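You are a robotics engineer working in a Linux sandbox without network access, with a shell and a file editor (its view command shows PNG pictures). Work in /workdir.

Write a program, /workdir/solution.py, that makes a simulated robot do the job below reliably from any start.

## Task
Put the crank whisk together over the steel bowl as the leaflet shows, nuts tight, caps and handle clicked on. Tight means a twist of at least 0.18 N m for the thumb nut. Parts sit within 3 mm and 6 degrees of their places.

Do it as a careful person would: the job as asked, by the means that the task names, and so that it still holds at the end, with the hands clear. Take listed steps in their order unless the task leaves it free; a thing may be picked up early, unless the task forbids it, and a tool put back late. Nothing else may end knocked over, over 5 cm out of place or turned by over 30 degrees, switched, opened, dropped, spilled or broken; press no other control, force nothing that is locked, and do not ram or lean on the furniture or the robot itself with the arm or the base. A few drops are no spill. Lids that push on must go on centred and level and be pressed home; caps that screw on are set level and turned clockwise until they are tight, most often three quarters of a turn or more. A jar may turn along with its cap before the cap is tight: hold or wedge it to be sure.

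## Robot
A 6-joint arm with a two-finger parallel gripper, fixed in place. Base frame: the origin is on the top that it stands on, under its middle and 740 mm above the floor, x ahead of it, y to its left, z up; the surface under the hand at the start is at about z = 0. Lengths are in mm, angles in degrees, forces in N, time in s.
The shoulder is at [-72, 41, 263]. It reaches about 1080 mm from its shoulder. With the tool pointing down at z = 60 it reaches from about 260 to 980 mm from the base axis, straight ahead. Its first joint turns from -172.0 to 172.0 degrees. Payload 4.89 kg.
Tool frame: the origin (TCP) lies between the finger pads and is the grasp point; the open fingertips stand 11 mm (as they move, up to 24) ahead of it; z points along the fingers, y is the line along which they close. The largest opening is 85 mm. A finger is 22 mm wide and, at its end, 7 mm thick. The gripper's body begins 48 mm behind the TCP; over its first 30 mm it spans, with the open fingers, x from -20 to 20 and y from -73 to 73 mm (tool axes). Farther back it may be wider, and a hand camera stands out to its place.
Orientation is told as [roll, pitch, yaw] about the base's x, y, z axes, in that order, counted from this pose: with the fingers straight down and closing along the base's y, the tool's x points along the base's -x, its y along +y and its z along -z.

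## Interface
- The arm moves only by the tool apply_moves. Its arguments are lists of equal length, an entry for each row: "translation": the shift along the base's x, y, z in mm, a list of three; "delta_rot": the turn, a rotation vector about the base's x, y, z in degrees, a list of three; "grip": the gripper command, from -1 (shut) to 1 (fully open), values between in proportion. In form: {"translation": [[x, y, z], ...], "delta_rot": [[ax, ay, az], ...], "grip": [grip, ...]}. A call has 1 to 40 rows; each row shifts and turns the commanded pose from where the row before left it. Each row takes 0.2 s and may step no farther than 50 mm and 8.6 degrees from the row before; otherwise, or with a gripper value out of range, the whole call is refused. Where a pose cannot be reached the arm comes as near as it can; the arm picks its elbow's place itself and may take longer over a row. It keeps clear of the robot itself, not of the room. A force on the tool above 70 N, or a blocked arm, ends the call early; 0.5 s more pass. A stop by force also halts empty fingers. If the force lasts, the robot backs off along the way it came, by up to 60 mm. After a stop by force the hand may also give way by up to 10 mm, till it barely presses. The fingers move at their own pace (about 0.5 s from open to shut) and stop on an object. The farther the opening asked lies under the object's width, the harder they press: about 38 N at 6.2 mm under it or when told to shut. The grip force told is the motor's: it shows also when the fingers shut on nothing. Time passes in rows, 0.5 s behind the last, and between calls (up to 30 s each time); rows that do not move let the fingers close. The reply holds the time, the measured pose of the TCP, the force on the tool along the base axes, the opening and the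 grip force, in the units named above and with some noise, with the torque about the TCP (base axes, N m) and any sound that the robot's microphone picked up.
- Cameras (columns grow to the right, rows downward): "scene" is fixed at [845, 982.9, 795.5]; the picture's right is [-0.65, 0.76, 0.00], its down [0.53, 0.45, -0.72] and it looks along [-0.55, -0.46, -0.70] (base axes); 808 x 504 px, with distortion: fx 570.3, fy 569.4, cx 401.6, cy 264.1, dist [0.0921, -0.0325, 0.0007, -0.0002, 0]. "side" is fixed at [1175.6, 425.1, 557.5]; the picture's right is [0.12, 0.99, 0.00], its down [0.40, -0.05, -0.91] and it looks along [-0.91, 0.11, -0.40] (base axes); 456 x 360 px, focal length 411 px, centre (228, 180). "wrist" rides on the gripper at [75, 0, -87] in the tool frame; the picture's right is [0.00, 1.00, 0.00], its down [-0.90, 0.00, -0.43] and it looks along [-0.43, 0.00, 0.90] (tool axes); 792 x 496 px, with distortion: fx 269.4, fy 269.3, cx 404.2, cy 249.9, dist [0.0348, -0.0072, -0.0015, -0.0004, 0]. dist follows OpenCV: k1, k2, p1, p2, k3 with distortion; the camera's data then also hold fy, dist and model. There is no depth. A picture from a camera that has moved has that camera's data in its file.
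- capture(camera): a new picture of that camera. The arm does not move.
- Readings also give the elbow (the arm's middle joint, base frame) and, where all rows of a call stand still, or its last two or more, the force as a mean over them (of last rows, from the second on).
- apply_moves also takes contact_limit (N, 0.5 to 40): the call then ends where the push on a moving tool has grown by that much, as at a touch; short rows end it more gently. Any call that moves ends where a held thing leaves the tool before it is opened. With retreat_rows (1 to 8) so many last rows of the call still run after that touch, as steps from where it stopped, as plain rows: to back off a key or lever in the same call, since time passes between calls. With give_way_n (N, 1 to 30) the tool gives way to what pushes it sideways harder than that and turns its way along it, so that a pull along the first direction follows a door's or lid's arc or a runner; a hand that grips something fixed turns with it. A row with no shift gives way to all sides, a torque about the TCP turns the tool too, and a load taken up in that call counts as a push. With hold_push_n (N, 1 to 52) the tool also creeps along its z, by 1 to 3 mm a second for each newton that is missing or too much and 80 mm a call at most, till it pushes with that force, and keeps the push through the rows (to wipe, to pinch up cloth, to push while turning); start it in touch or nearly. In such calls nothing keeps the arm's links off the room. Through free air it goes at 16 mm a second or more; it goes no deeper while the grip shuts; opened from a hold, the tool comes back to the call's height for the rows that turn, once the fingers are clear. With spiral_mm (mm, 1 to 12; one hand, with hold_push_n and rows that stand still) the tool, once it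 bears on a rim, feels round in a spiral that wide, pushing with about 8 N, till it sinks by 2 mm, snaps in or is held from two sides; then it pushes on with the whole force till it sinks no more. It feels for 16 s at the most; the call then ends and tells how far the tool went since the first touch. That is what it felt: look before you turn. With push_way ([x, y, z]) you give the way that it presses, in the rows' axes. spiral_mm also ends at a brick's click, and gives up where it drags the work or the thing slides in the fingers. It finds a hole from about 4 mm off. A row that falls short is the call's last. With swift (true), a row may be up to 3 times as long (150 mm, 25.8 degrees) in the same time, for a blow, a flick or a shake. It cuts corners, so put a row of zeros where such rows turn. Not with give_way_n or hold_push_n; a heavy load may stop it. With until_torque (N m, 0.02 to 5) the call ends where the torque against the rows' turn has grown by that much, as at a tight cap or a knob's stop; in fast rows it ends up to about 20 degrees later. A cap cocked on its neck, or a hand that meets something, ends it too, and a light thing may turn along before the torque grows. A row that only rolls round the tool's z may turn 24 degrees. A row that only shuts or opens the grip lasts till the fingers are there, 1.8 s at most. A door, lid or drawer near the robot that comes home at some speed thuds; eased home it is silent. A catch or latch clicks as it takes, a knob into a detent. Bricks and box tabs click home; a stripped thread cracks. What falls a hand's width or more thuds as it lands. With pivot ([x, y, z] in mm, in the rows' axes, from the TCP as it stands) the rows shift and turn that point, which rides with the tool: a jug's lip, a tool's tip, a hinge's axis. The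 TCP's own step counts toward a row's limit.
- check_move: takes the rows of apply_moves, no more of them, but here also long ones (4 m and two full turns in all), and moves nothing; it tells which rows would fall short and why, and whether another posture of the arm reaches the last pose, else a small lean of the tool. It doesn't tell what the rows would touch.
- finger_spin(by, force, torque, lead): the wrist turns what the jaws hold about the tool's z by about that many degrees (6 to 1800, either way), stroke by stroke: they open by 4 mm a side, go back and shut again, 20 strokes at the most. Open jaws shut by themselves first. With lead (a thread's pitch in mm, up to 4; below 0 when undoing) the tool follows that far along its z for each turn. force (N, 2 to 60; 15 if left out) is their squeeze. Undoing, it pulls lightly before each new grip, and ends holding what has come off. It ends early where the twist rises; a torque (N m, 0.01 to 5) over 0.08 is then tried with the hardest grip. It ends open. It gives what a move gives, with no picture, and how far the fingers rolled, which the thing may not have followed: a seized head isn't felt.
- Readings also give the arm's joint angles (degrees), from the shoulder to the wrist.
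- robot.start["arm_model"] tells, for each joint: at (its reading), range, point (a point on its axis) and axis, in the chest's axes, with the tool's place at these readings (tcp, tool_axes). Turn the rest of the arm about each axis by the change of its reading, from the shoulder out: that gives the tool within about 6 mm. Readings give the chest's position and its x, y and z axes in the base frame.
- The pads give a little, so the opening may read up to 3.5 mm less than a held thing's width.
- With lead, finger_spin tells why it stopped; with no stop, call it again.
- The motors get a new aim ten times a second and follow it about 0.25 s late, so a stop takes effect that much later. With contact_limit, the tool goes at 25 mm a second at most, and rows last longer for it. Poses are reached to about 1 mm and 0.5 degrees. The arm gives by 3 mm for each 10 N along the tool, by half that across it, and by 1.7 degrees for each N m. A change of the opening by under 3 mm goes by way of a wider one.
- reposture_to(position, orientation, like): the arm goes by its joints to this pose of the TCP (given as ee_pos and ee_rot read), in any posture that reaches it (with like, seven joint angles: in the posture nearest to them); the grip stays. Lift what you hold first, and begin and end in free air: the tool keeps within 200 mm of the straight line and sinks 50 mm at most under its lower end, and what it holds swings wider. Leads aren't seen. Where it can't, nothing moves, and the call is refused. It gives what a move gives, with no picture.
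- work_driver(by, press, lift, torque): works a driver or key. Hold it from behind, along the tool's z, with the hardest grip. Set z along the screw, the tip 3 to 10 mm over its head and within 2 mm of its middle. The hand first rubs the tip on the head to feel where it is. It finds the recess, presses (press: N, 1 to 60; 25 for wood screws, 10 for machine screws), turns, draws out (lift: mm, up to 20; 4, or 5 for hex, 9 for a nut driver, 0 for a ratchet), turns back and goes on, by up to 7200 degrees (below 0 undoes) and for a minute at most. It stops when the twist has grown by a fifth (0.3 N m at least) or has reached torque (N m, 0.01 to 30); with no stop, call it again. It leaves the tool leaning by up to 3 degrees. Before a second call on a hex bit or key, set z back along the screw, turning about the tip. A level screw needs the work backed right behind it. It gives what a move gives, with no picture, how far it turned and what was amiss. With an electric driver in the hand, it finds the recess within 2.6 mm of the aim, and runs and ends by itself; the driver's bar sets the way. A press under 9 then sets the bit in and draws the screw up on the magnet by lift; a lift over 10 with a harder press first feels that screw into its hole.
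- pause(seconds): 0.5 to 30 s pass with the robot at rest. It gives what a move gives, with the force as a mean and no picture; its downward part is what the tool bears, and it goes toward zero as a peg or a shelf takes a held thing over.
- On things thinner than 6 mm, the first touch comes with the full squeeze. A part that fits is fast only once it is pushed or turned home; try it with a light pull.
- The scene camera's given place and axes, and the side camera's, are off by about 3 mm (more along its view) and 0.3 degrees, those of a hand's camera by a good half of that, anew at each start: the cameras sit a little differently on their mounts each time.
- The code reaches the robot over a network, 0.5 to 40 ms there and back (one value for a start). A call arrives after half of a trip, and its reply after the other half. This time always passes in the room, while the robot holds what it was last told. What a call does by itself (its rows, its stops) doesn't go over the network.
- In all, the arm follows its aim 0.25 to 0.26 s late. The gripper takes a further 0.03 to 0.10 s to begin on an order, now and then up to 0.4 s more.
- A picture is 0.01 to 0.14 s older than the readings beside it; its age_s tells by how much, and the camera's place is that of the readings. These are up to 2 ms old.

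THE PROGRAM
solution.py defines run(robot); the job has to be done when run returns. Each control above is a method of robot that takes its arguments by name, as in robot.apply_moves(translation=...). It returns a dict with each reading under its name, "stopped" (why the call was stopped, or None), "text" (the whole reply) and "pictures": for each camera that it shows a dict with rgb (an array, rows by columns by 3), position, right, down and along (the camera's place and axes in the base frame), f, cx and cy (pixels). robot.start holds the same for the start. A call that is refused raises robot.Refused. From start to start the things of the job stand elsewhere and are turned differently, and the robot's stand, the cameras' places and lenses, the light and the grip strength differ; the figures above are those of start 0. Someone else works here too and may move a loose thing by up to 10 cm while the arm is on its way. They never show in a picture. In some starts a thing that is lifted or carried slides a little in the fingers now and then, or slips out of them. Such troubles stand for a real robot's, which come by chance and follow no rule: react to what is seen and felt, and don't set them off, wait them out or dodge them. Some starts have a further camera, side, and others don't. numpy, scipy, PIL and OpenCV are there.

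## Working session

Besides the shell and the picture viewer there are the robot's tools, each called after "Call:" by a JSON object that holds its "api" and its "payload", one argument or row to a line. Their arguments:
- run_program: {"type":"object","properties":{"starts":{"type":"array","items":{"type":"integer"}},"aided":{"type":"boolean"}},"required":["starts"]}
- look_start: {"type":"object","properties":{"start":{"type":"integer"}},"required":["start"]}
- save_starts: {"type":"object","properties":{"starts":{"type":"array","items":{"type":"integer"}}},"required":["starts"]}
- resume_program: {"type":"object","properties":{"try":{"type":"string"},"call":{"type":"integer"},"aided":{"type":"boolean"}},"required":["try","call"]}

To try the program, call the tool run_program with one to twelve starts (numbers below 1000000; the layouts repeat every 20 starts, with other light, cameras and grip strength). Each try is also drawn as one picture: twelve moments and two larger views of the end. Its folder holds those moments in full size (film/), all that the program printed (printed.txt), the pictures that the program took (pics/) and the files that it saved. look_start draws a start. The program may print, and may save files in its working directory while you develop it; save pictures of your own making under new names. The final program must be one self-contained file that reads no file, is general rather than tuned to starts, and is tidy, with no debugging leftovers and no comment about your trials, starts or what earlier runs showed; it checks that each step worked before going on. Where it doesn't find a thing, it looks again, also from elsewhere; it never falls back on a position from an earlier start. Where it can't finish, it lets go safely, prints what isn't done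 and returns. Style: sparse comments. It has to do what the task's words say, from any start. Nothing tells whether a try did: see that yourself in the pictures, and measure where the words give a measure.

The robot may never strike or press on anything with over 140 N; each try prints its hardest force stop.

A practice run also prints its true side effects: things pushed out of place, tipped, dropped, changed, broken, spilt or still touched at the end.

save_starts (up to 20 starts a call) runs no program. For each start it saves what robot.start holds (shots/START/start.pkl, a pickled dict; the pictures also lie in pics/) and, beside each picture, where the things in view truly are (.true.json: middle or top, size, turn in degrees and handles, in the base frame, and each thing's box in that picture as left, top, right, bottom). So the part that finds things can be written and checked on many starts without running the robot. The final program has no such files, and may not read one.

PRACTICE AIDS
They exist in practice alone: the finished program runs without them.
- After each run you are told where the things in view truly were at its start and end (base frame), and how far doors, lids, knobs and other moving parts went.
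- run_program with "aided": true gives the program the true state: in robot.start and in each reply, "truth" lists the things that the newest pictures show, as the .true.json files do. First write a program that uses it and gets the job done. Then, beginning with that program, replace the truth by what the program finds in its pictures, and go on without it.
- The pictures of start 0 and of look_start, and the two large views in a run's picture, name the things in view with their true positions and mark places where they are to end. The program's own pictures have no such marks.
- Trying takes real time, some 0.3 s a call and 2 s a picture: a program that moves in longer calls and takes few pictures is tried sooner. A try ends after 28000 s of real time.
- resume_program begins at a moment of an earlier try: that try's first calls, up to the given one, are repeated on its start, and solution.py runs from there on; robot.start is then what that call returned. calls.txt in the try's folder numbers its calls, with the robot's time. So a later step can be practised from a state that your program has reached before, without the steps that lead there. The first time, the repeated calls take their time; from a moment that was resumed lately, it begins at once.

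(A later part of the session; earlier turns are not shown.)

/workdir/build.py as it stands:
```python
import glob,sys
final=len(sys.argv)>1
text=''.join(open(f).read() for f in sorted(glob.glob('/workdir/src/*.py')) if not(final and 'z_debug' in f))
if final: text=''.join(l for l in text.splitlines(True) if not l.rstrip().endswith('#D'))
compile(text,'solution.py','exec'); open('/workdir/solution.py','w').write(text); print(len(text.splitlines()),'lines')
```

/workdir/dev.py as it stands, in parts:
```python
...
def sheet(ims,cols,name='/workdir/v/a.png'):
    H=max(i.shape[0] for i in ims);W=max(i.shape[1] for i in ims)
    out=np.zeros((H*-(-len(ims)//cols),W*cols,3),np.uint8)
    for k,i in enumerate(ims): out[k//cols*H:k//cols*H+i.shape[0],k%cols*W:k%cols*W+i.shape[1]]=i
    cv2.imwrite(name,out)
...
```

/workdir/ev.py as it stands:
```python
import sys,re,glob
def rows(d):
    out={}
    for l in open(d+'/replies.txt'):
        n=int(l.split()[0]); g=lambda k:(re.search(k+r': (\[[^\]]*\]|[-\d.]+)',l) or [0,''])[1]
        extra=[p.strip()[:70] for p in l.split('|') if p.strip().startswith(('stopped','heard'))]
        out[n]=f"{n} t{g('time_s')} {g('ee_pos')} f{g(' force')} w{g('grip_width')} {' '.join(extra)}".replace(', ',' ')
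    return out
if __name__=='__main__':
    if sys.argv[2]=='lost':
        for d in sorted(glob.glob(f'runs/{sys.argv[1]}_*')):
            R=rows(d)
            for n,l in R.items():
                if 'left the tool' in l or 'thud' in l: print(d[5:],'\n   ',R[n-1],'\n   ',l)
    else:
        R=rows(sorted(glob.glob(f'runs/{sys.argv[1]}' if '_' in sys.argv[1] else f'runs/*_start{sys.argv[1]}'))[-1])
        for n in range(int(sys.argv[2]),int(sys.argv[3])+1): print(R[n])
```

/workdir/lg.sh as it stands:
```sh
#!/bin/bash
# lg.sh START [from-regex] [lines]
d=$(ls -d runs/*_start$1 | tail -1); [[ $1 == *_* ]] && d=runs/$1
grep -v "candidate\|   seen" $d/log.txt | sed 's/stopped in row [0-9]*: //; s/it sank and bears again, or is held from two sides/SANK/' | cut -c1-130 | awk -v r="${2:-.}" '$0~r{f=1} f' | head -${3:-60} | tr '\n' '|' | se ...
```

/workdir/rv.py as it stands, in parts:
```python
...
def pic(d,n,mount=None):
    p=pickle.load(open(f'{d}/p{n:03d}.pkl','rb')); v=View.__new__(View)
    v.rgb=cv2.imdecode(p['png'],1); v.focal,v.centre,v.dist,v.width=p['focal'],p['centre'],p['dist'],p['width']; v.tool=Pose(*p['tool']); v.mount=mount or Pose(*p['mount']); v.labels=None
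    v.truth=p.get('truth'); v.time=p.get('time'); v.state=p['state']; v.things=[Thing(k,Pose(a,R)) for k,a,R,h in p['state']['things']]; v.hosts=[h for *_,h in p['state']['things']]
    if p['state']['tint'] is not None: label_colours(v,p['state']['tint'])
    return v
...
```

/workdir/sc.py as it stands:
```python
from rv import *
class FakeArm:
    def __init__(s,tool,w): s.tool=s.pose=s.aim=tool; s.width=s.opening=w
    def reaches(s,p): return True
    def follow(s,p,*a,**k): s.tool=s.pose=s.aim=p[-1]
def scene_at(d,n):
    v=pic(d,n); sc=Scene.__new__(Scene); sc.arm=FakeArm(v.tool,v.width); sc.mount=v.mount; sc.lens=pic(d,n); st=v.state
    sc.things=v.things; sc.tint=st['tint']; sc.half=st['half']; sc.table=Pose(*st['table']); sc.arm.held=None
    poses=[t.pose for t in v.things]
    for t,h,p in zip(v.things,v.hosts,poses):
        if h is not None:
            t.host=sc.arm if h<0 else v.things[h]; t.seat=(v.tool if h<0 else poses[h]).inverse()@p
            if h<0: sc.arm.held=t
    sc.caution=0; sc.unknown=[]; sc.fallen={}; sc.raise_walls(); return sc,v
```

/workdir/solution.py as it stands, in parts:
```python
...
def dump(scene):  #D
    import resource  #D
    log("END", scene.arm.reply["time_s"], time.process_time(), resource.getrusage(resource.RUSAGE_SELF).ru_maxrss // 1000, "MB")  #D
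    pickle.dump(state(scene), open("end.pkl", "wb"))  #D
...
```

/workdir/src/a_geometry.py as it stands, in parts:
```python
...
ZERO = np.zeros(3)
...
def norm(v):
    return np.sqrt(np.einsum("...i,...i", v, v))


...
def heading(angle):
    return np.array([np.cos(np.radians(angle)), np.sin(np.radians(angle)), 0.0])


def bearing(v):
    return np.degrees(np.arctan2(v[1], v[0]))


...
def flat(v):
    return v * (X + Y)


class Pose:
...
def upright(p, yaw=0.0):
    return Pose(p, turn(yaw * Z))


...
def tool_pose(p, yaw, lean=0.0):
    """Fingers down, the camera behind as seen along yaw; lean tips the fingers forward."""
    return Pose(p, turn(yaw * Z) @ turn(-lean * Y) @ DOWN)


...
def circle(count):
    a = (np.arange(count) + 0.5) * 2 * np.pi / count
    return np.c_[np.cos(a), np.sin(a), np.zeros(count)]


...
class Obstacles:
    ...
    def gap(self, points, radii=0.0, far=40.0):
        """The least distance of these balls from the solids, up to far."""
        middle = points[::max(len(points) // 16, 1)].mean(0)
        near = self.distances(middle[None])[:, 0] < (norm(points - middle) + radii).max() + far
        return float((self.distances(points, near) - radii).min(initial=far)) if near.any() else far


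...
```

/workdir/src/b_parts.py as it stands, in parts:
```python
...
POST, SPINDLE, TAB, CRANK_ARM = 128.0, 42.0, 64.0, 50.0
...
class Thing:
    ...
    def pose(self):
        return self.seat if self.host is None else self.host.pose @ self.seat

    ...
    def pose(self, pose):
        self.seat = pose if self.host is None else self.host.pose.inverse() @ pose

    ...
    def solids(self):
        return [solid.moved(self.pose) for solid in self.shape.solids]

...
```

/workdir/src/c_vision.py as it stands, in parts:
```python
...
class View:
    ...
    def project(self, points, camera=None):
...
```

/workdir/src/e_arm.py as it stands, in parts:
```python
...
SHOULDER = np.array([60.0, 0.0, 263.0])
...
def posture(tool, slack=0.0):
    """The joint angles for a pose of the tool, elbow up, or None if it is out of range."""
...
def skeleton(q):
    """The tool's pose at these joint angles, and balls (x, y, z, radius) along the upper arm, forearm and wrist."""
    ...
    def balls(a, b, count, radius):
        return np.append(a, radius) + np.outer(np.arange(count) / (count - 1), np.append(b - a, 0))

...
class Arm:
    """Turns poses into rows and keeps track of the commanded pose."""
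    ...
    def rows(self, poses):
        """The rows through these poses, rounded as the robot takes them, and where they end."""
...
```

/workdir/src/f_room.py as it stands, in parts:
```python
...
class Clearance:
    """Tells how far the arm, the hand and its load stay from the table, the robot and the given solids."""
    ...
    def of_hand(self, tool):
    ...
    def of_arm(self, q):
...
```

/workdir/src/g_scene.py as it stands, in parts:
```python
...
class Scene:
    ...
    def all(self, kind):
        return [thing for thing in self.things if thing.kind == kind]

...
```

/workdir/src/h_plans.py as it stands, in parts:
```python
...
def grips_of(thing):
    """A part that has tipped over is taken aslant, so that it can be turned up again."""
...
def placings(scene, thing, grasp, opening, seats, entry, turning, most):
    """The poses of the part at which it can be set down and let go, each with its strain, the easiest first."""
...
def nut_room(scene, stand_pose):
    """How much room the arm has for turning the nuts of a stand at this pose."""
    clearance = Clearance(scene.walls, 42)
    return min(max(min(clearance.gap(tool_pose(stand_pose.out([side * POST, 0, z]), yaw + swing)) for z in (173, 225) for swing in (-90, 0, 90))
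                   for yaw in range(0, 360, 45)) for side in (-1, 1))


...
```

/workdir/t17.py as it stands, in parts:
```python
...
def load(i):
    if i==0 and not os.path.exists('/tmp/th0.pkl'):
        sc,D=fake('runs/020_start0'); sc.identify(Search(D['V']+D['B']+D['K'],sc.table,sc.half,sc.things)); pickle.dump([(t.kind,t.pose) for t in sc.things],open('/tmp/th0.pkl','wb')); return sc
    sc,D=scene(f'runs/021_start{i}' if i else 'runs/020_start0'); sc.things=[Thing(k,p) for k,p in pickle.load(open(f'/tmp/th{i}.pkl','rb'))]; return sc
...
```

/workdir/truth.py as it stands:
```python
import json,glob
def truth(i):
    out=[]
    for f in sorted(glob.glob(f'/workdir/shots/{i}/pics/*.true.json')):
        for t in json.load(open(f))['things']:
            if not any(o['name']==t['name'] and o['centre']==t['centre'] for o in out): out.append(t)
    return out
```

```bash
cd /workdir; cp -r src src025; for s in 0 1 2 7 10 11 13 16 17 18; do echo "--- $s"; grep -h "TROUBLE\|left the tool\|thud" runs/025_start$s/log.txt | cut -c1-110 | uniq -c | head -14; tail -1 runs/025_start$s/log.txt; done
```

```text
--- 0
      1    ! call 32 stopped in row 4: the held thing left the tool
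      1 TROUBLE the ring slipped out of the fingers
      1    ! call 326 stopped in row 20: the held thing left the tool
      1 TROUBLE the cap slipped out of the fingers
END 1507.30 374.21 301 MB
--- 1
      1 TROUBLE it does not go in
END 1447.50 201.54 299 MB
--- 2
      1    ! call 118 stopped in row 15: the held thing left the tool
      1 TROUBLE the bridge slipped out of the fingers
      3 TROUBLE it is not where it was
END 1698.50 363.57 302 MB
--- 7
      1 TROUBLE the spacer slipped out of the fingers
      1    ! call 94 stopped in row 1: the held thing left the tool
      1 TROUBLE the arm stopped on its way (stopped in row 1: the held thing left the tool; the commanded pose is now 
      1 TROUBLE it is not where it was
      1    ! call 347 stopped in row 18: the held thing left the tool
      1 TROUBLE the crank slipped out of the fingers
      1 TROUBLE looking the arm stopped on its way (stopped in row 12: the arm was blocked (upper arm on something out
END 1517.80 349.22 301 MB
--- 10
     12 TROUBLE no way to take it
END 1174.00 244.72 301 MB
--- 11
      1 TROUBLE no way there
END 1318.00 245.34 302 MB
--- 13
      1 TROUBLE the grasp missed
      1 TROUBLE it is not where it was
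      1    ! call 142 stopped in row 18: the held thing left the tool
      1 TROUBLE the nut slipped out of the fingers
      1    ! call 155 stopped in row 11: the held thing left the tool
      1 TROUBLE the nut slipped out of the fingers
      6 TROUBLE it is not where it was
      1    ! call 326 stopped in row 11: the held thing left the tool
      1 TROUBLE the whisk slipped out of the fingers
END 1850.90 395.72 295 MB
--- 16
      1 TROUBLE no way to take it
      1 TROUBLE the grasp missed
      1 TROUBLE it is not where it was
      1 TROUBLE no way to take it
      1    ! call 221 stopped in row 8: the held thing left the tool
      1 TROUBLE the nut slipped out of the fingers
      7 TROUBLE no way to take it
END 1283.30 360.00 298 MB
--- 17
      1 TROUBLE the grasp missed
      1 TROUBLE it is not where it was
      1 TROUBLE the grasp missed
      1    ! call 230 stopped in row 12: the held thing left the tool
      1 TROUBLE the gear slipped out of the fingers
END 1372.00 243.14 294 MB
--- 18
      1 TROUBLE it is not where it was
      1    ! call 225 stopped in row 17: the held thing left the tool
      1 TROUBLE the gear slipped out of the fingers
END 1329.60 205.52 294 MB
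```

```bash
cd /workdir && ./lg.sh 10 "drag" 34; ./lg.sh 16 "== nut" 40
```

```text
  drag [489.8 124.7 142.3] [0 0 -1.0] [42.0 0.2 0] 0|! call 29 the force on the tool changed by as much as was asked|pic 23|pic 24|pic 25|measure stand [3.2 0.1 0] [0 0 0.1] 0.42 3|drag [493.0 125.1 142.3] [0 0 -1.0] [36.8 10.1 0] 4.98|! call 41 the force on the tool changed by as much as was asked|pic 26|pic 27|pic 28|measure stand [0.9 0.4 0] [0 0 0.4] 0.55 3|drag [493.9 126.3 142.3] [0 0 -1.0] [36.7 10.4 0] 4.98|! call 51 the force on the tool changed by as much as was asked|pic 29|pic 30|pic 31|measure stand [2.4 0.2 0] [0 0 0.5] 0.60 3
== ring 0 289.50 121.29|plan ring 0 0 12 30 4.48 ([0 0 70.0])|pic 32|confirm [353.5 -62.9 0] [0.4 -0.7 0] 0.67|width 10.40 12|pic 33|held [-0.1 0 0] 0.80|pic 34|in hand -0.04 0.75|at [-0.6 0.1 0.2] [-0.5 -0.5 5.5]|at [-0.6 0.1 0.2] [-1.8 -0.4 6.5]|pic 35|share 1
== bowl 0 329.90 131.41|plan bowl 0 12 2 38 1.37 ([0 0 70.0])|pic 36|
== nut 0 509.90 173.56|plan nut 0 0 28 46 1.22 ([0 0 70.0])|pic 55|confirm [270.4 446.8 0] [0.4 -0.2 0] 0.80|width 29.10 28|pic 56|held [0.8 0 0] 0.64|pic 57|in hand 0.91 0.67|pic 58|confirm [407.9 433.8 0] [0.3 0.5 0] 0.89|plan nut 0 0 28 46 1.64 ([0 0 70.0])|pic 59|confirm [171.1 357.2 0] [0.1 0.4 0] 0.82|width 27.70 28|pic 60|held [-0.1 0 0] 0.75|pic 61|in hand 0.63 0.78|pic 62|confirm [527.9 507.3 0] [0 0.2 0] 0.90|pic 63|pic 64|pic 65|gone ()|TROUBLE no way to take it
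== nut 1 576.90 183.58|plan nut 0 0 28 46 0.92 ([0 0 70.0])|pic 66|confirm [527.8 507.2 0] [0.4 -0.1 0] 0.92|width 28 28|pic 67|held [0.2 0 0] 0.67|pic 68|in hand 0.53 0.80|pic 69|confirm [529.0 507.1 0] [0.1 -0.1 0] 0.88|plan nut 0 0 28 46 0.98 ([0 0 70.0])|pic 70|confirm [407.7 433.6 0] [-0.1 -0.2 0] 0.91|
```

```bash
cd /workdir && python3 ev.py 025_start10 23 32; python3 ev.py 025_start10 39 43; grep "^29 " runs/025_start10/replies.txt | cut -c1-500; cat > t35.py <<'EOF'
from sc import *
sc,v=scene_at('runs/025_start16',65); stand=sc.all('stand')[0]
nut=sc.all('nut')[0]
g=[g for g in grips_of(nut) if g.cost<1][0]
print(nut_room(sc,stand.pose),[(w.pose.p.round(),w.half) for w in sc.walls])
for side in (-1,1):
    goal=stand.pose@Pose([side*POST,0,145]); print('side',side,goal.p,norm(flat(goal.p-SHOULDER)))
    print(len(placings(sc,nut,g.tool,38,[goal],13,90,2)))
    C=Clearance(sc.solids(nut),38)
    for a in range(0,360,30):
        tool=goal@upright(ZERO,a)@g.tool; q=posture(tool,60)
        tl,upper,fore,wrist=skeleton(q); balls=np.vstack([upper[2:],fore,wrist])
        print(a,q.round(),round(C.of_hand(tool),1),round(C.of_arm(q),1),round(C.POST.gap(balls[3:,:3],balls[3:,3]),1),round(C.obstacles.gap(balls[:,:3],balls[:,3]),1))
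    break
EOF
python3 t35.py
```

```text
23 t170.6 [819.3 231.6 125.3] f[0.0 0.3 -0.1] w85.3 
24 t187.5 [490.9 124.9 193.0] f[0.1 -0.3 0.3] w25.9 
25 t190.7 [491.1 125.3 142.1] f[0.5 -0.3 -0.1] w25.9 
26 t191.4 [490.1 124.5 142.1] f[-0.6 0.6 -0.9] w25.9 
27 t192.1 [490.0 124.8 142.2] f[0.0 0.1 0.4] w25.9 
28 t193.0 [490.0 124.8 142.2] f[-0.1 -0.5 0.0] w8.2 
29 t194.7 [492.8 124.8 142.2] f[9.6 2.7 0.7] w8.2 stopped in row 6: the force on the tool changed by as much as was aske
30 t196.0 [492.9 124.8 142.2] f[0.0 -0.3 -0.2] w25.7 
31 t198.3 [490.3 123.9 192.0] f[0.2 -0.8 -0.1] w25.7 
32 t200.4 [363.4 146.1 142.1] f[0.3 -0.5 -0.7] w85.0 
39 t233.8 [492.7 124.8 142.6] f[-0.1 -0.3 0.0] w26.1 
40 t234.7 [492.8 125.0 141.7] f[1.3 0.2 0.4] w8.1 
41 t236.4 [494.2 126.3 141.6] f[4.8 5.2 -0.2] w8.1 stopped in row 6: the force on the tool changed by as much as was aske
42 t237.7 [494.1 126.3 141.5] f[-0.1 -0.5 1.2] w25.7 
43 t240.0 [493.3 124.6 192.1] f[-0.6 -0.8 -0.5] w25.7 
29 time_s: 194.7 | ee_pos: [492.8, 124.8, 142.2] | ee_rot: [0.3, -0.1, -89.7] | force: [9.6, 2.7, 0.7] | ft_torque: [0.02, -0.19, 0.01] | grip_width: 8.2 | gripper_force: 39.2 | joint angles: [-1.1, 10.0, 0.0, 129.4, 139.8, 90.1, 88.5] | elbow: [134.5, 5.9, 684.3] | joints allow a turn about the tool's z of: [80.0, -260.0] | chest position: [0.2, 0.0, 263.1] | chest axes: [[1.0, 0.0, -0.0001], [0.0, 1.0, 0.0], [0.0001, 0.0, 1.0]] | stopped in row 6: the force on the tool changed by as much as wa
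-42.00218963623047 [(array([-431.,  827.,  700.]), array([1500.,  165.,  800.])), (array([ 551., 1015.,  700.]), array([ 150., 1500.,  800.]))]
side -1 [-86.03 313.59 145.  ] 345.9207515175798
0
0 [ 92.  -9. 142. 133.  90.  46.] 4.4 4.5 4.5 40.0
30 [ 92.  -9. 142. 133.  90.  16.] 4.4 4.5 4.5 40.0
60 [ 92.  -9. 142. 133.  90. -14.] 4.4 4.5 4.5 40.0
90 [ 92.  -9. 142. 133.  90. -44.] 4.4 4.5 4.5 40.0
120 [ 92.  -9. 142. 133.  90. -74.] 4.4 4.5 4.5 40.0
150 [  92.   -9.  142.  133.   90. -104.] 4.4 4.5 4.5 40.0
180 [  92.   -9.  142.  133.   90. -134.] 4.4 4.5 4.5 40.0
210 [  92.   -9.  142.  133.   90. -164.] 4.4 4.5 4.5 40.0
240 [ 92.  -9. 142. 133.  90. 166.] 4.4 4.5 4.5 40.0
270 [ 92.  -9. 142. 133.  90. 136.] 4.4 4.5 4.5 40.0
300 [ 92.  -9. 142. 133.  90. 106.] 4.4 4.5 4.5 40.0
330 [ 92.  -9. 142. 133.  90.  76.] 4.4 4.5 4.5 40.0
```

```bash
cd /workdir && grep -c drag runs/025_start16/log.txt; cat src/a_geometry.py src/b_parts.py src/c_vision.py src/d_finding.py src/e_arm.py src/f_room.py | grep -v '#D$' > solution.py && cat >> solution.py <<'EOF'


def run(robot):
    import pickle
    arm = Arm(robot)
    out = []
    for b in (-150, -120, -90, -60, -30, 0, 30, 50, 65, 80, 95, 105, 115, 125, 135, 150):
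        for z in (30, 173, 260):
            s = bearing(arm.tool.p - SHOULDER)
            way = [tool_pose(flat(SHOULDER) + 600 * heading(a) + 400 * Z, a - 12) for a in np.linspace(s, b, 7)[1:]]
            inner = [tool_pose(flat(SHOULDER) + r * heading(b) + z * Z, b - np.degrees(np.arcsin(134 / r))) for r in np.arange(452, 185, -8)]
            poses = way + inner
            try:
                v = robot.check_move(**arm.rows(poses)[0])
            except robot.Refused as e:
                v = dict(text="REFUSED " + str(e))
            out.append((b, z, [(p.p, p.R) for p in poses], v["text"], v.get("would fall short")))
    pickle.dump(out, open("probe.pkl", "wb"))
EOF
```

```text
3
```

Call:
{"api": "run_program", "payload": {
  "starts": [16],
  "aided": true
}}

```text
start 16: the program ran to its end; ended at 2 s after 48 calls; force stops 0; side effects: none; picture: runs/026_start16/film.png
truly, at the start (base frame, mm): whisk stand middle [3.0, 405.0, 79.0], turned 46.0 degrees; bowl ring middle [-175.0, 185.0, 6.0], turned 15.0 degrees; footed steel bowl middle [-432.0, 329.0, 52.0], turned -36.0 degrees; gear bridge middle [-140.0, 478.0, 37.0], turned 48.0 degrees; spacer middle [419.0, 521.0, 20.0], turned 138.0 degrees; wire whisk middle [98.0, 656.0, 62.0], turned -160.0 degrees; small gear middle [227.0, 477.0, 9.0], turned -139.0 degrees; spacer middle [353.0, 509.0, 20.0], turned -35.0 degrees; wire whisk middle [307.0, 772.0, 22.0], turned 134.0 degrees; small gear middle [138.0, 931.0, 9.0], turned 81.0 degrees; crank gear middle [28.0, 855.0, 32.0], turned 138.0 degrees; sugar funnel middle [163.0, 806.0, 116.0], turned 45.0 degrees; thumb nut middle [270.0, 447.0, 8.0], turned -14.0 degrees; spindle cap middle [319.0, 600.0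, 7.0], turned -173.0 degrees; thumb nut middle [171.0, 357.0, 8.0], turned 13.0 degrees; spindle cap middle [412.0, 657.0, 7.0], turned -80.0 degrees
truly, at the end (base frame, mm): whisk stand middle [3.0, 405.0, 79.0], turned 46.0 degrees; bowl ring middle [-175.0, 185.0, 6.0], turned 15.0 degrees; footed steel bowl middle [-432.0, 329.0, 52.0], turned -36.0 degrees; gear bridge middle [-140.0, 478.0, 37.0], turned 48.0 degrees; spacer middle [419.0, 521.0, 20.0], turned 138.0 degrees; wire whisk middle [98.0, 656.0, 62.0], turned -160.0 degrees; small gear middle [227.0, 477.0, 9.0], turned -139.0 degrees; spacer middle [353.0, 509.0, 20.0], turned -35.0 degrees; wire whisk middle [307.0, 772.0, 22.0], turned 134.0 degrees; small gear middle [138.0, 931.0, 9.0], turned 81.0 degrees; crank gear middle [28.0, 855.0, 32.0], turned 138.0 degrees; sugar funnel middle [163.0, 806.0, 116.0], turned 45.0 degrees; thumb nut middle [270.0, 447.0, 8.0], turned -14.0 degrees; spindle cap middle [319.0, 600.0, 7.0], turned -173.0 degrees; thumb nut middle [171.0, 357.0, 8.0], turned 13.0 degrees; spindle cap middle [412.0, 657.0, 7.0], turned -80.0 degrees
```

```bash
cd /workdir && python3 build.py; cat > t36.py <<'EOF'
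from dev import *
import re
D=pickle.load(open('runs/026_start16/probe.pkl','rb'))
C=Clearance([],42)
print(D[25][3][:600])
for b,z,P,text,short in D:
    P=[Pose(*p) for p in P]
    m=re.search(r'row (\d+): ([^;]*)',text)
    mine=next((round(norm(flat(p.p-SHOULDER))) for p in P[6:] if C.gap(p)<0),None)
    if m:
        i=int(m[1])-1; q=posture(P[i],200); tl,upper,fore,wrist=skeleton(q)
        print(b,z,'r',round(norm(flat(P[i].p-SHOULDER))),'mine',mine,m[2][:36],q[:3].round(),'pole',round(C.POST.gap(upper[:,:3],upper[:,3])),round(C.POST.gap(fore[:,:3],fore[:,3])))
    else: print(b,z,'none','mine',mine)
EOF
python3 t36.py; ./lg.sh 025_start16 drag 16
```

```text
2113 lines
would fall short: row 28, 29, 30, 31, 32, 33, 34, 35, 36, 37, 38, 39, 40 (row 28: the arm would meet the robot's body; short by 6.0 mm and 1.0 degrees; no clear posture reaches the last pose from here; it does with the tool turned by [-27.0, 13.0, 0.0] degrees about the base axes)
-150 30 r 600 mine 452 the arm would meet the robot's body [-125.   13.   82.] pole 40 -57
-150 173 r 600 mine 428 the arm would meet the robot's body [-125.   13.   82.] pole 40 -57
-150 260 r 600 mine 428 the arm would meet the robot's body [-125.   13.   82.] pole 40 -57
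-120 30 r 600 mine 452 the arm would meet the robot's body [-133.   13.   82.] pole 40 -82
-120 173 r 600 mine 452 the arm would meet the robot's body [-133.   13.   82.] pole 40 -82
-120 260 r 600 mine 452 the arm would meet the robot's body [-133.   13.   82.] pole 40 -82
-90 30 r 412 mine 388 the arm would meet the robot's body [-109.   25.  139.] pole 40 4
-90 173 r 412 mine 388 the arm would meet the robot's body [-109.    1.  133.] pole 40 5
-90 260 r 420 mine 380 the arm would meet the robot's body [-109.   -7.  124.] pole 40 6
-60 30 r 276 mine 268 the arm would meet the robot's body [-89.  19. 161.] pole 40 40
-60 173 r 220 mine 204 the arm would meet the robot's body [-98. -41. 157.] pole 40 40
-60 260 none mine None
-30 30 r 276 mine 268 the arm would meet the robot's body [-59.  19. 161.] pole 40 40
-30 173 r 220 mine 204 the arm would meet the robot's body [-68. -41. 157.] pole 40 40
-30 260 none mine None
0 30 r 276 mine 268 the arm would meet the robot's body [-29.  19. 161.] pole 40 40
0 173 r 220 mine 204 the arm would meet the robot's body [-38. -41. 157.] pole 40 40
0 260 none mine None
30 30 r 276 mine 268 the arm would meet the robot's body [  1.  19. 161.] pole 40 40
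30 173 r 220 mine 204 the arm would meet the robot's body [ -8. -41. 157.] pole 40 40
30 260 none mine None
50 30 r 276 mine 268 the arm would meet the robot's body [ 21.  19. 161.] pole 40 40
50 173 r 220 mine 204 the arm would meet the robot's body [ 12. -41. 157.] pole 40 40
50 260 none mine None
65 30 r 276 mine 268 the arm would meet the robot's body [ 36.  19. 161.] pole 40 40
65 173 r 284 mine 284 the arm would meet the robot's body [ 37. -22. 150.] pole 40 -2
65 260 r 340 mine 340 the arm would meet the robot's body [ 42. -20. 134.] pole 40 0
80 30 r 276 mine 268 the arm would meet the robot's body [ 51.  19. 161.] pole 40 40
80 173 r 300 mine 292 the arm would meet the robot's body [ 53. -18. 148.] pole 40 6
80 260 r 356 mine 340 the arm would meet the robot's body [ 58. -17. 132.] pole 40 15
95 30 r 276 mine 268 the arm would meet the robot's body [ 66.  19. 161.] pole 40 40
95 173 r 300 mine 284 the arm would meet the robot's body [ 68. -18. 148.] pole 10 18
95 260 r 348 mine 348 the arm would meet the robot's body [ 72. -19. 133.] pole -5 22
105 30 r 276 mine 268 the arm would meet the robot's body [ 76.  19. 161.] pole 40 40
105 173 r 284 mine 316 the arm would meet the robot's body [ 77. -22. 150.] pole -39 19
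105 260 r 308 mine 380 the arm would meet the robot's body [ 79. -26. 138.] pole -65 19
115 30 r 276 mine 268 the arm would meet the robot's body [ 86.  19. 161.] pole 40 40
115 173 r 220 mine 340 the arm would meet the robot's body [ 77. -41. 157.] pole -57 13
115 260 none mine 404
125 30 r 276 mine 268 the arm would meet the robot's body [ 96.  19. 161.] pole 40 40
125 173 r 220 mine 356 the arm would meet the robot's body [ 87. -41. 157.] pole -91 40
125 260 none mine 420
135 30 r 276 mine 268 the arm would meet the robot's body [106.  19. 161.] pole 40 40
135 173 r 220 mine 372 the arm would meet the robot's body [ 97. -41. 157.] pole -63 40
135 260 none mine 444
150 30 r 276 mine 268 the arm would meet the robot's body [121.  19. 161.] pole 10 40
150 173 r 220 mine 412 the arm would meet the robot's body [112. -41. 157.] pole -32 40
150 260 none mine 452
  drag [92.5 497.1 142.3] [0 0 -1.0] [29.3 30.1 0] 0|! call 27 the force on the tool changed by as much as was asked|pic 23|pic 24|pic 25|measure stand [0.1 0 0] [0 0 0] 0.60 3|drag [92.5 497.1 142.3] [0 0 -1.0] [29.3 30.1 0] -0|! call 42 the force on the tool changed by as much as was asked|pic 26|pic 27|pic 28|measure stand [0 -0.1 0] [0 0 0] 0.61 3|drag [92.5 496.9 142.3] [0 0 -1.0] [29.3 30.1 0] 0|! call 52 the force on the tool changed by as much as was asked|pic 29|pic 30|ls: cannot access 'runs/*_start025_start16': No such file or directory
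```

```bash
cd /workdir && sed -i 's/^d=\$(ls -d runs\/\*_start\$1 | tail -1);/d=$(ls -d runs\/*_start$1 2>\/dev\/null | tail -1);/' lg.sh; rm -rf runs/026_start16; python3 ev.py 025 lost | cut -c1-110; ./lg.sh 13 "TROUBLE the grasp" 120
```

```text
025_start0 
    31 t172.9 [-77.2 261.5 99.8] f[0.1 -0.5 -0.2] w10.7  
    32 t174.8 [-67.8 279.4 100.5] f[0.2 -0.2 0.0] w0.0 stopped in row 4: the held thing left the tool; the com
025_start0 
    325 t1248.5 [267.7 760.4 97.0] f[0.4 -0.4 -0.6] w15.4  
    326 t1253.9 [310.0 428.1 112.3] f[0.8 -0.3 0.0] w0.0 stopped in row 20: the held thing left the tool; the 
025_start13 
    141 t410.9 [227.4 262.2 29.7] f[-0.3 -0.2 3.6] w29.2  
    142 t415.1 [227.1 261.2 90.0] f[0.6 -0.6 0.0] w0.0 stopped in row 18: the held thing left the tool; the co
025_start13 
    154 t456.2 [226.8 261.2 97.3] f[0.6 -0.1 -1.1] w28.0  
    155 t459.6 [352.9 405.7 97.5] f[0.6 0.3 0.2] w0.0 stopped in row 11: the held thing left the tool; the com
025_start13 
    325 t1370.9 [519.5 -87.9 106.3] f[-0.4 0.0 0.6] w8.0  
    326 t1374.8 [559.5 62.7 136.2] f[0.2 -0.3 -0.5] w0.0 stopped in row 11: the held thing left the tool; the 
025_start16 
    220 t736.9 [528.5 507.3 28.1] f[1.2 -0.6 -0.3] w27.9  
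    221 t739.1 [528.3 507.5 51.7] f[0.1 -0.3 -0.5] w0.0 stopped in row 8: the held thing left the tool; the co
025_start17 
    229 t984.7 [662.1 147.6 95.3] f[0.1 0.1 0.3] w26.5  
    230 t988.4 [490.9 10.3 95.0] f[0.2 -0.7 -0.1] w0.2 stopped in row 12: the held thing left the tool; the co
025_start18 
    224 t997.3 [659.9 145.7 95.7] f[-0.1 0.6 0.2] w26.3  
    225 t1002.5 [575.7 -39.9 159.0] f[-0.4 0.2 -0.2] w0.0 stopped in row 17: the held thing left the tool; the
025_start2 
    117 t470.3 [520.9 72.8 56.5] f[-0.7 1.3 0.2] w8.0  
    118 t474.1 [520.3 72.7 108.5] f[0.7 -0.5 -0.6] w0.0 stopped in row 15: the held thing left the tool; the c
025_start7 
    93 t311.9 [829.7 -159.4 113.8] f[-0.6 -0.3 0.0] w0.0  
    94 t312.6 [829.6 -159.4 113.6] f[0.2 0.2 -0.8] w0.0 stopped in row 1: the held thing left the tool; the co
025_start7 
    346 t1267.3 [694.6 -266.7 27.2] f[-0.5 0.1 0.0] w54.7  
    347 t1272.7 [695.4 -265.9 95.2] f[-0.3 -0.4 0.4] w0.1 stopped in row 18: the held thing left the tool; the
TROUBLE the grasp missed
== bowl 1 176.40 77.32|plan bowl 0 12 2 38 1.22 ([0 0 70.0])|pic 28|confirm [446.3 836.7 0] [0 0 0] 0.09|pic 29|pic 30|pic 31|gone ()|TROUBLE it is not where it was
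== bowl 2 190.90 80.25|plan bowl 0 12 2 38 1.20 ([0 0 70.0])|pic 32|confirm [346.8 852.2 0] [0.1 0.4 0] 0.81|width 2.90 2|pic 33|held [-0.7 0 0] 0.39|pic 34|in hand -0.82 0.74|at [0.1 0.1 2.5] [-1.6 0.5 3.0]|at [0.1 0.1 2.5] [-2.4 1.5 3.5]|pic 35|share 1|pic 36|pic 37|pic 38|measure bowl [1.5 -1.8 0] [0 0 0] 0.70 3|adjust bowl [-1.7 1.7 18.0] -30|pic 39|pic 40|pic 41|measure bowl [-0.6 0.4 0] [0 0 0] 0.75 3|adjust bowl [0.7 -0.3 18.0] -30
== spacer 0 262.40 86.12|plan spacer 0 0 22 40 2.93 ([0 0 70.0])|pic 42|confirm [485.7 366.3 0] [-0.4 -0.1 0] 0.88|width 21.60 22|pic 43|held [0 0 0] 0.50|pic 44|in hand 0.02 0.68|at [0.1 0 0] [-0.2 -1.6 6.7]|at [0.1 0.1 0] [-0.4 -1.6 7.1]|pic 45|share 1
== spacer 0 311.40 94.59|plan spacer 0 22 22 40 4.32 ([0 0 70.0])|pic 46|confirm [262.5 123.2 0] [0.5 0.3 0] 0.98|width 21.80 22|pic 47|held [0.1 0 0] 0.74|pic 48|in hand -0.04 0.63|at [0.3 0 52.0] [-0.7 -2.8 7.9]|at [0.3 0 52.0] [-0.5 -1.8 7.2]|! call 121 SANK|felt [1.0 0.1 0.3] [-0.5 0.1 0.7]|at [0.9 -0.1 0.2] [-0.5 -1.5 7.3]|pic 49|share 1
== bridge 0 370.90 100.76|plan bridge 0 0 41.50 62 1.52 ([0 0 70.0])|pic 50|confirm [427.0 558.6 0] [-0.4 -0.1 0] 0.98|width 40.80 41.50|pic 51|held [0.2 0 0] 0.70|pic 52|in hand 0.36 0.69|at [-0.2 0.1 0.1] [0.5 -1.3 3.8]|at [-0.1 0.1 0.1] [0.2 -1.5 4.0]|pic 53|share 0.97
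== nut 0 400.80 102.42|plan nut 0 0 28 46 2.67 ([0 0 70.0])|pic 54|confirm [227.3 261.8 0] [0.8 0.4 0] 0.76|width 29.20 28|pic 55|held [0.3 0 0] 0.80|! call 142 the held thing left the tool|TROUBLE the nut slipped out of the fingers
== nut 1 415.10 103.55|pic 56|pic 57|pic 58|gone ()|pic 59|pic 60|pic 61|examine nut ((0 0.64) (90 0.28) (90 0.28) (90 0.27) (90 0.27))|plan nut 0 0 28 46 2.68 ([0 0 70.0])|pic 62|confirm [226.7 261.1 0] [0.2 0.2 0] 0.72|width 28 28|pic 63|held [0.3 0 0] 0.78|! call 155 the held thing left the tool|TROUBLE the nut slipped out of the fingers
== nut 2 459.60 110.98|pic 64|pic 65|pic 66|gone ()|pic 67|pic 68|pic 69|examine nut ((180 0.59) (0 0.34) (90 0.30) (90 0.27) (90 0.27))|plan nut 0 22 28 46 5.22 ([0 0 70.0])|pic 70|confirm [542.2 199.1 0] [-0.5 0.4 0] 0.93|width 29.50 28|pic 71|held [0 0 0] 0.69|pic 72|in hand 0.65 0.59|pic 73|confirm [439.2 481.7 0] [0.3 0.1 0] 0.88|
```

```bash
cd /workdir && ./lg.sh 13 "== nut 2" 230 | cut -c1-1500 | sed 's/|pic [0-9]*//g' ; ./lg.sh 13 "== bowl 0" 12;  ./lg.sh 2 "== bridge 0" 75
```

```text
== nut 2 459.60 110.98|gone ()|examine nut ((180 0.59) (0 0.34) (90 0.30) (90 0.27) (90 0.27))|plan nut 0 22 28 46 5.22 ([0 0 70.0])|confirm [542.2 199.1 0] [-0.5 0.4 0] 0.93|width 29.50 28|held [0 0 0] 0.69|in hand 0.65 0.59|confirm [439.2 481.7 0] [0.3 0.1 0] 0.88|plan nut 0 0 28 46 2.16 ([0 0 70.0])|confirm [439.2 481.9 0] [0.1 0.1 0] 0.68|width 29.50 28|held [0.1 0 0] 0.61|in hand 0.34 0.66|at [0.1 -0.1 7.4] [-1.1 -1.1 4.4]|at [0.1 0 7.4] [-1.3 -1.7 6.1]|spun 2.20 44.50|spun 5.10 43.90|! call 187 the twist at the wrist rose to the torque asked for|spun 4.90 42.30|share 1
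== nut 0 693.30 128.02|plan nut 180 150 28 46 16.54 ([0 0 70.0])|confirm [344.6 295.3 16.0] [0.5 0.3 0] 0.57|width 28.10 28|held [0.4 0 -0.3] 0.56|in hand -0.23 0.55|examine nut ((90 0.50) (90 0.34) (90 0.30) (90 0.27) (0 0.25))|plan nut 90 60 28 46 18.13 ([0 0 70.0])|confirm [439.8 489.0 14.5] [-0.5 -1.0 0] 0.58|gone ()|examine nut ((90 0.49) (90 0.48) (90 0.45) (90 0.29) (90 0.26))|TROUBLE it is not where it was
== nut 1 772.40 151.05|plan nut 90 60 28 46 18.19 ([0 0 70.0])|confirm [439.6 488.8 14.5] [-0.7 -1.3 0] 0.59|gone ()|examine nut ((90 0.50) (90 0.42) (90 0.32) (90 0.28) (90 0.23))|TROUBLE it is not where it was
== nut 2 807.20 167.06|plan nut 90 60 28 46 18.18 ([0 0 70.0])|confirm [439.9 489.0 14.5] [-0.7 -0.9 0] 0.61|gone ()|examine nut ((90 0.50) (90 0.42) (90 0.33) (90 0.29) (180 0.25))|TROUBLE it is not where it was
== nut 3 846.80 183.69|plan nut 90 60 28 46 18.22 ([0 0 70.0])|confirm [439.9 489.1 14.5] [-0.7 -0.8 0] 0.59|gone ()|examine nut ((90 0.52) (90 0.42) (90 0.31) (90 0.26) (90 0.25))|TROUBLE it is not where it was
== nut 4 884.40 200.37|plan nut 90 60 28 46 18.17 ([0 0 70.0])|confirm [439.5 489.0 14.5] [-0.8 -0.8 0] 0.62|gone ()|examine nut ((90 0.52) (90 0.45) (90 0.28) (90 0.24) (90 0.22))|TROUBLE it is not where it was
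== nut 5 924.80 219|plan nut 90 60 28 46 18.25 ([0 0 70.0])|confirm [439.9 489.5 14.5] [-0.4 -0.4 0] 0.61|gone ()|examine nut ((90 0.44) (90 0.38) (90 0.28) (90 0.26) (90 0.25))|TROUBLE it is not where it was
== nut 6 969 240.13|plan nut 90 60 28 46 18.35 ([0 0 70.0])|confirm [439.8 489.0 14.5] [0 -0.6 0] 0.44|width 27.80 28|held [-1.5 0 0.9] 0.61|in hand -0.05 0.77|examine nut ((0 0.66) (90 0.30) (90 0.26) (180 0.25) (90 0.24))|plan nut 0 0 28 46 2.21 ([0 0 70.0])|confirm [576.2 -65.4 0] [0.5 -0.2 0] 0.74|width 29 28|held [0.3 0 0] 0.69|in hand 0.17 0.72|at [0.2 -0.4 7.5] [0.9 -1.9 3.8]|at [0.3 -0.5 7.5] [-1.1 -1.6 4.4]|spun 3.40 44|spun 6.40 42|! call 281 the twist at the wrist rose to the torque asked for|spun 7.70 42|share 1
== whisk 0 1236.20 266.10|measure bridge [-0.1 -0.6 0] [0 0 0.2] 0.90 3|plan whisk 85 75 9 27 7.24 ([0 0 70.0])|confirm [331.9 23.6 24.6] [0.8 -0.7 0] 0.58|width 8.70 9|held [-0.5 0 0.1] 0.85|in hand -1.53 0.75|at [-0.6 0.3 58.1] [-0.8 0.1 -0.2]|at [-0.4 -0.1 20.6] [-0.1 0.7 -0.2]|at [-0.2 -0.1 5.3] [0.1 -0.7 0]|at [-0.3 -0.5 -2.7] [0.6 0.2 0.1]|at [-0.2 -0.5 -2.9] [0.1 -1.0 6.3]|share -1
== whisk 0 1306 278.90|plan whisk 85 90 7 25 16.31 ([-12.1 -7.0 12.0] [-12.1 -7.0 70.0])|confirm [600.6 270.6 24.6] [-0.1 -0.8 0] 0.59|width 8.90 7|held [-2.1 0 -0.2] 0.43|way None|way 0.81|in hand 4.73 0.38|confirm [546.6 -76.8 24.6] [2.9 0.9 0] 0.62|plan whisk 85 45 9 27 3.52 ([0 0 70.0])|confirm [546.8 -76.6 24.6] [0.2 0.2 0] 0.72|width 8.20 9|held [0 0 0] 0.89|! call 326 the held thing left the tool|TROUBLE the whisk slipped out of the fingers
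== whisk 1 1374.80 298.48|gone ()|whisk 84.59 24.75 0.68 0.68|plan whisk 85 45 9 27 4.10 ([0 0 70.0])|confirm [530.3 28.0 24.6] [0.3 -0.2 0] 0.62|width 9.20 9|held [-1.9 0 1.6] 0.75|in hand -1.08 0.55|at [-0.5 0.2 53.8] [0 -0.5 -0.5]|at [0 0.1 15.5] [0.1 0 0]|at [0.2 0.3 -0.4] [-1.3 -0.4 0.3]|at [0.1 0.6 -2.4] [-0.3 -0.7 4.4]|share -1
== gear 0 1442.60 312.41|measure whisk [-1.0 0.5 0] [0 0 0] 0.65 3|plan gear 0 0 27 45 3.40 ([0 0 70.0])|confirm [120.7 320.8 0] [0 -0.6 0] 0.64|width 26.60 27|held [-0.4 0 0] 0.45|in hand 0.67 0.50|at [0 0.3 1.9] [0.4 -0.6 0.4]|at [0 0.4 -0.2] [0.1 -1.3 4.5]|
== bowl 0 167 76.56|plan bowl 0 12 2 38 1.23 ([0 0 70.0])|pic 27|confirm [446.3 836.7 0] [-0.9 -1.3 0] 0.86|width 0 2|TROUBLE the grasp missed
== bowl 1 176.40 77.32|plan bowl 0 12 2 38 1.22 ([0 0 70.0])|pic 28|confirm [446.3 836.7 0] [0 0 0] 0.09|pic 29|pic 30|
== bridge 0 460.70 123.59|plan bridge 0 15 8 26 8 ([0 0 70.0])|pic 59|confirm [518.5 70.2 0] [0.1 0 0] 0.98|width 8 8|pic 60|held [0.5 0 0.1] 0.68|! call 118 the held thing left the tool|TROUBLE the bridge slipped out of the fingers
== bridge 1 474.10 124.47|pic 61|pic 62|pic 63|gone ((cap 0.12))|plan bridge 0 22 8 26 8.09 ([0 0 70.0])|pic 64|confirm [511.6 65.1 0] [0.1 -0.1 0] 0.97|width 8 8|pic 65|held [0 0 0] 0.57|pic 66|in hand 0.13 0.66|at [-0.2 -0.2 0.5] [-0.6 0.9 -2.5]|at [0.1 -0.3 0] [-1.4 1.2 6.9]|pic 67|share 0.97
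== nut 0 522.50 129.29|plan nut 0 0 28 46 2.31 ([0 0 70.0])|pic 68|confirm [675.1 -515.9 0] [-0.2 -0.5 0] 0.61|width 29.60 28|pic 69|held [-0.1 0 0] 0.72|pic 70|in hand -0.10 0.77|at [0.5 -0.1 7.8] [-0.2 -0.4 -1.3]|at [0.5 -0.1 7.7] [-0.7 0.9 6.6]|spun 3.80 44.20|spun 7.50 42|! call 150 the twist at the wrist rose to the torque asked for|spun 7.90 42|pic 71|share 1
== nut 0 704.90 131.69|plan nut 0 8 28 46 2.17 ([0 0 70.0])|pic 72|confirm [920.7 -403.8 0] [0.5 -0.4 0] 0.57|width 28.80 28|pic 73|held [0.3 0 0] 0.64|pic 74|in hand -0.03 0.71|pic 75|confirm [482.4 -504.7 0] [-0.2 -0.2 0] 0.69|plan nut 0 0 28 46 2.23 ([0 0 70.0])|pic 76|confirm [482.3 -504.4 0] [-0.1 0.3 0] 0.57|width 27.90 28|pic 77|held [-0.3 0 0] 0.75|pic 78|in hand -0.08 0.70|at [-0.3 0.2 7.4] [-0.9 0.9 6.6]|at [-0.4 0.2 7.4] [-0.1 0.4 5.2]|spun 4.80 42.10|spun 8 42.10|! call 189 the twist at the wrist rose to the torque asked for|spun 8.80 42.10|pic 79|share 1
== whisk 0 924.20 137.46|pic 80|pic 81|pic 82|measure bridge [-1.2 0.8 0] [0 0 0] 0.88 3|
```

```bash
cd /workdir && ./lg.sh 2 "== whisk 0" 330 | sed 's/|pic [0-9]*//g; s/|at [^|]*//g' | grep -B1 "TROUBLE\|gone" | cut -c1-900; echo; ./lg.sh 7 "== crank 0" 70 | cut -c1-1500;  ./lg.sh 0 "== cap 1" 70 | cut -c1-1500; grep -n "blocked" runs/025_start7/replies.txt | cut -c1-620
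```

```text
== whisk 0 924.20 137.46|measure bridge [-1.2 0.8 0] [0 0 0] 0.88 3|plan whisk 85 90 9 27 6.12 ([0 0 70.0])|confirm [616.5 -141.9 24.6] [0.5 0.2 0] 0.59|width 8.90 9|held [-0.1 0 0] 0.43|in hand -0.17 0.54|confirm [494.5 -486.4 24.6] [3.5 1.1 0] 0.59|plan whisk 85 30 9 27 3.74 ([0 0 70.0])|confirm [494.9 -487.0 24.6] [0.4 -0.5 0] 0.52|width 8 9|held [0.3 0 0.4] 0.59|in hand -0.22 0.56|share 1
== whisk 0 1024.30 158.82|plan whisk 85 90 33 51 23.46 ([14.0 0 12.0] [14.0 0 70.0])|confirm [858.7 -255.0 24.6] [0 0 0] 0.10|gone ((cap 0) (blue cap 0.53))|whisk 82.82 29.89 0.36 0.37|whisk 81.15 31.53 0.25 0.27|whisk 90.19 23.27 0.30 0.28|whisk 83.17 24.13 0.29 0.29|whisk 85.40 25.02 0.38 0.38|whisk 85.47 24.34 0.17 0.19|whisk 86.37 23.79 0.26 0.25|whisk 85.05 21.99 0.21 0.17|whisk 80.63 31.09 0.32 0.32|whisk 85.07 24.29 0.33 0.31|whisk 82.82 29.89 0.36 0.37|whisk 81.15 31.53 0.25 0.27|whisk 90.19 23.27 0.30 0.28|whisk 83.17 24.13 0.29 0.29|whisk 85.47 24.34 0.17 0.19|whisk 86.37 23.79 0.26 0.25|whisk 85.05 21.99 0.21 0.17|whisk 85.07 24.29 0.33 0.31|whisk 86.24 25.56 0.32 0.34|whisk 84.90 24.49 0.19 0.19|TROUBLE it is not where it was
== whisk 1 1050.40 190.65|plan whisk 85 90 7 25 14.24 ([0 0 70.0])|confirm [719.4 -262.4 24.6] [1.2 1.2 0] 0.25|width 9.10 7|held [0.2 0 0] 0.27|in hand 0.36 0.25|confirm [450.7 -492.3 24.6] [0 0 0] 0.23|gone ()|whisk 85.15 24.12 0.66 0.67|TROUBLE it is not where it was
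--
== cap 0 1314 239.90|plan cap 0 0 16 34 2.04 ([0 0 70.0])|confirm [701.1 -398.5 0] [0 -0.4 0] 0.97|width 15.90 16|held [0.2 0 0] 0.66|in hand 0.19 0.74|! call 319 None heard: snap|share 1
== cap 0 1356.60 253.89|plan cap 0 8 16 34 3.82 ([0 0 70.0])|confirm [720.5 -272.1 0] [0 0 0] 0.12|gone ()|TROUBLE it is not where it was
== cap 1 1380.30 266.73|gone ()|way None|way None|way None|way None|plan cap 0 0 16 34 1.93 ([0 0 70.0])|confirm [414.5 -417.5 0] [-0.3 0.5 0] 0.96|width 15.40 16|held [-0.6 0 0] 0.57|in hand 0.08 0.69|! call 353 None heard: snap|share 1

== crank 0 1248.10 198.30|plan crank 0 15 55 73 16.53 ([0 0 70.0])|pic 109|confirm [694.9 -264.5 0] [0.3 -0.9 0] 0.45|width 54.70 55|pic 110|held [-0.3 0 -0.1] 0.52|! call 347 the held thing left the tool|TROUBLE the crank slipped out of the fingers
== crank 1 1272.70 204.62|pic 111|pic 112|pic 113|gone ()|pic 114|pic 115|pic 116|pic 117|gone ()|pic 118|way None|pic 119|pic 120|pic 121|pic 122|pic 123|pic 124|! call 363 the arm was blocked (upper arm on something outside)|TROUBLE looking the arm stopped on its way (the arm was blocked (upper arm on something outside); the commanded pose is now the me|way None|way None|way 0.60|pic 125|pic 126|pic 127|pic 128|pic 129|gone ()|pic 130|way None|pic 131|pic 132|pic 133|pic 134|pic 135|pic 136|pic 137|END 1517.80 349.22 301 MB|
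== cap 1 1253.90 216.03|pic 108|pic 109|pic 110|gone ()|examine cap ()|examine cap ()|pic 111|examine cap ((0 0) (90 0) (90 0) (90 0) (90 0))|pic 112|pic 113|pic 114|pic 115|gone ()|pic 116|way None|pic 117|pic 118|way None|way None|way None|way None|way None|way None|pic 119|pic 120|pic 121|pic 122|pic 123|examine cap ()|examine cap ()|pic 124|pic 125|pic 126|pic 127|gone ()|pic 128|pic 129|pic 130|pic 131|way None|pic 132|way None|way None|pic 133|pic 134|pic 135|examine cap ()|END 1507.30 374.21 301 MB|
363:363 time_s: 1399.9 | ee_pos: [286.3, 235.0, 258.3] | ee_rot: [0.3, -0.4, 67.5] | force: [-2.1, 1.4, -0.4] | ft_torque: [-0.11, -0.17, 0.01] | grip_width: 85.1 | gripper_force: 0.0 | joint angles: [21.4, -22.7, 0.0, 135.9, 113.3, 89.5, -46.1] | elbow: [-93.1, -54.0, 655.9] | joints allow a turn about the tool's z of: [220.0, -120.0] | the upper arm leant on something, up to 90 N | chest position: [-0.2, 0.0, 262.8] | chest axes: [[1.0, 0.0002, 0.0], [-0.0002, 1.0, 0.0], [0.0, 0.0, 1.0]] | hardest press of base, trunk or arm so far: 90 N | stops so far: 1 | stopped in row 12: the arm was blocked (upper arm on s
```

```bash
cd /workdir && python3 - <<'EOF'
from rv import *
ims=[]
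for d,ns,p in (('runs/025_start7',(111,112,113),[764,-233,20]),('runs/025_start0',(108,109,110,111,119,120,121,122,123),[148,490,8])):
    for n in ns:
        v=pic(d,n); uv=v.project(np.array(p,float)).astype(int); 
        im=cv2.copyMakeBorder(v.rgb[...,::-1].copy(),200,200,200,200,0); x,y=np.clip(uv+200,70,[1100,820])
        c=cv2.resize(im[y-70:y+70,x-70:x+70],None,fx=2,fy=2,interpolation=cv2.INTER_CUBIC); cv2.circle(c,(140,140),22,(0,255,0),1); cv2.putText(c,str(n),(3,16),0,.6,(0,255,0),2); ims.append(c)
sheet(ims,4)
EOF
```

```text
(no output)
```

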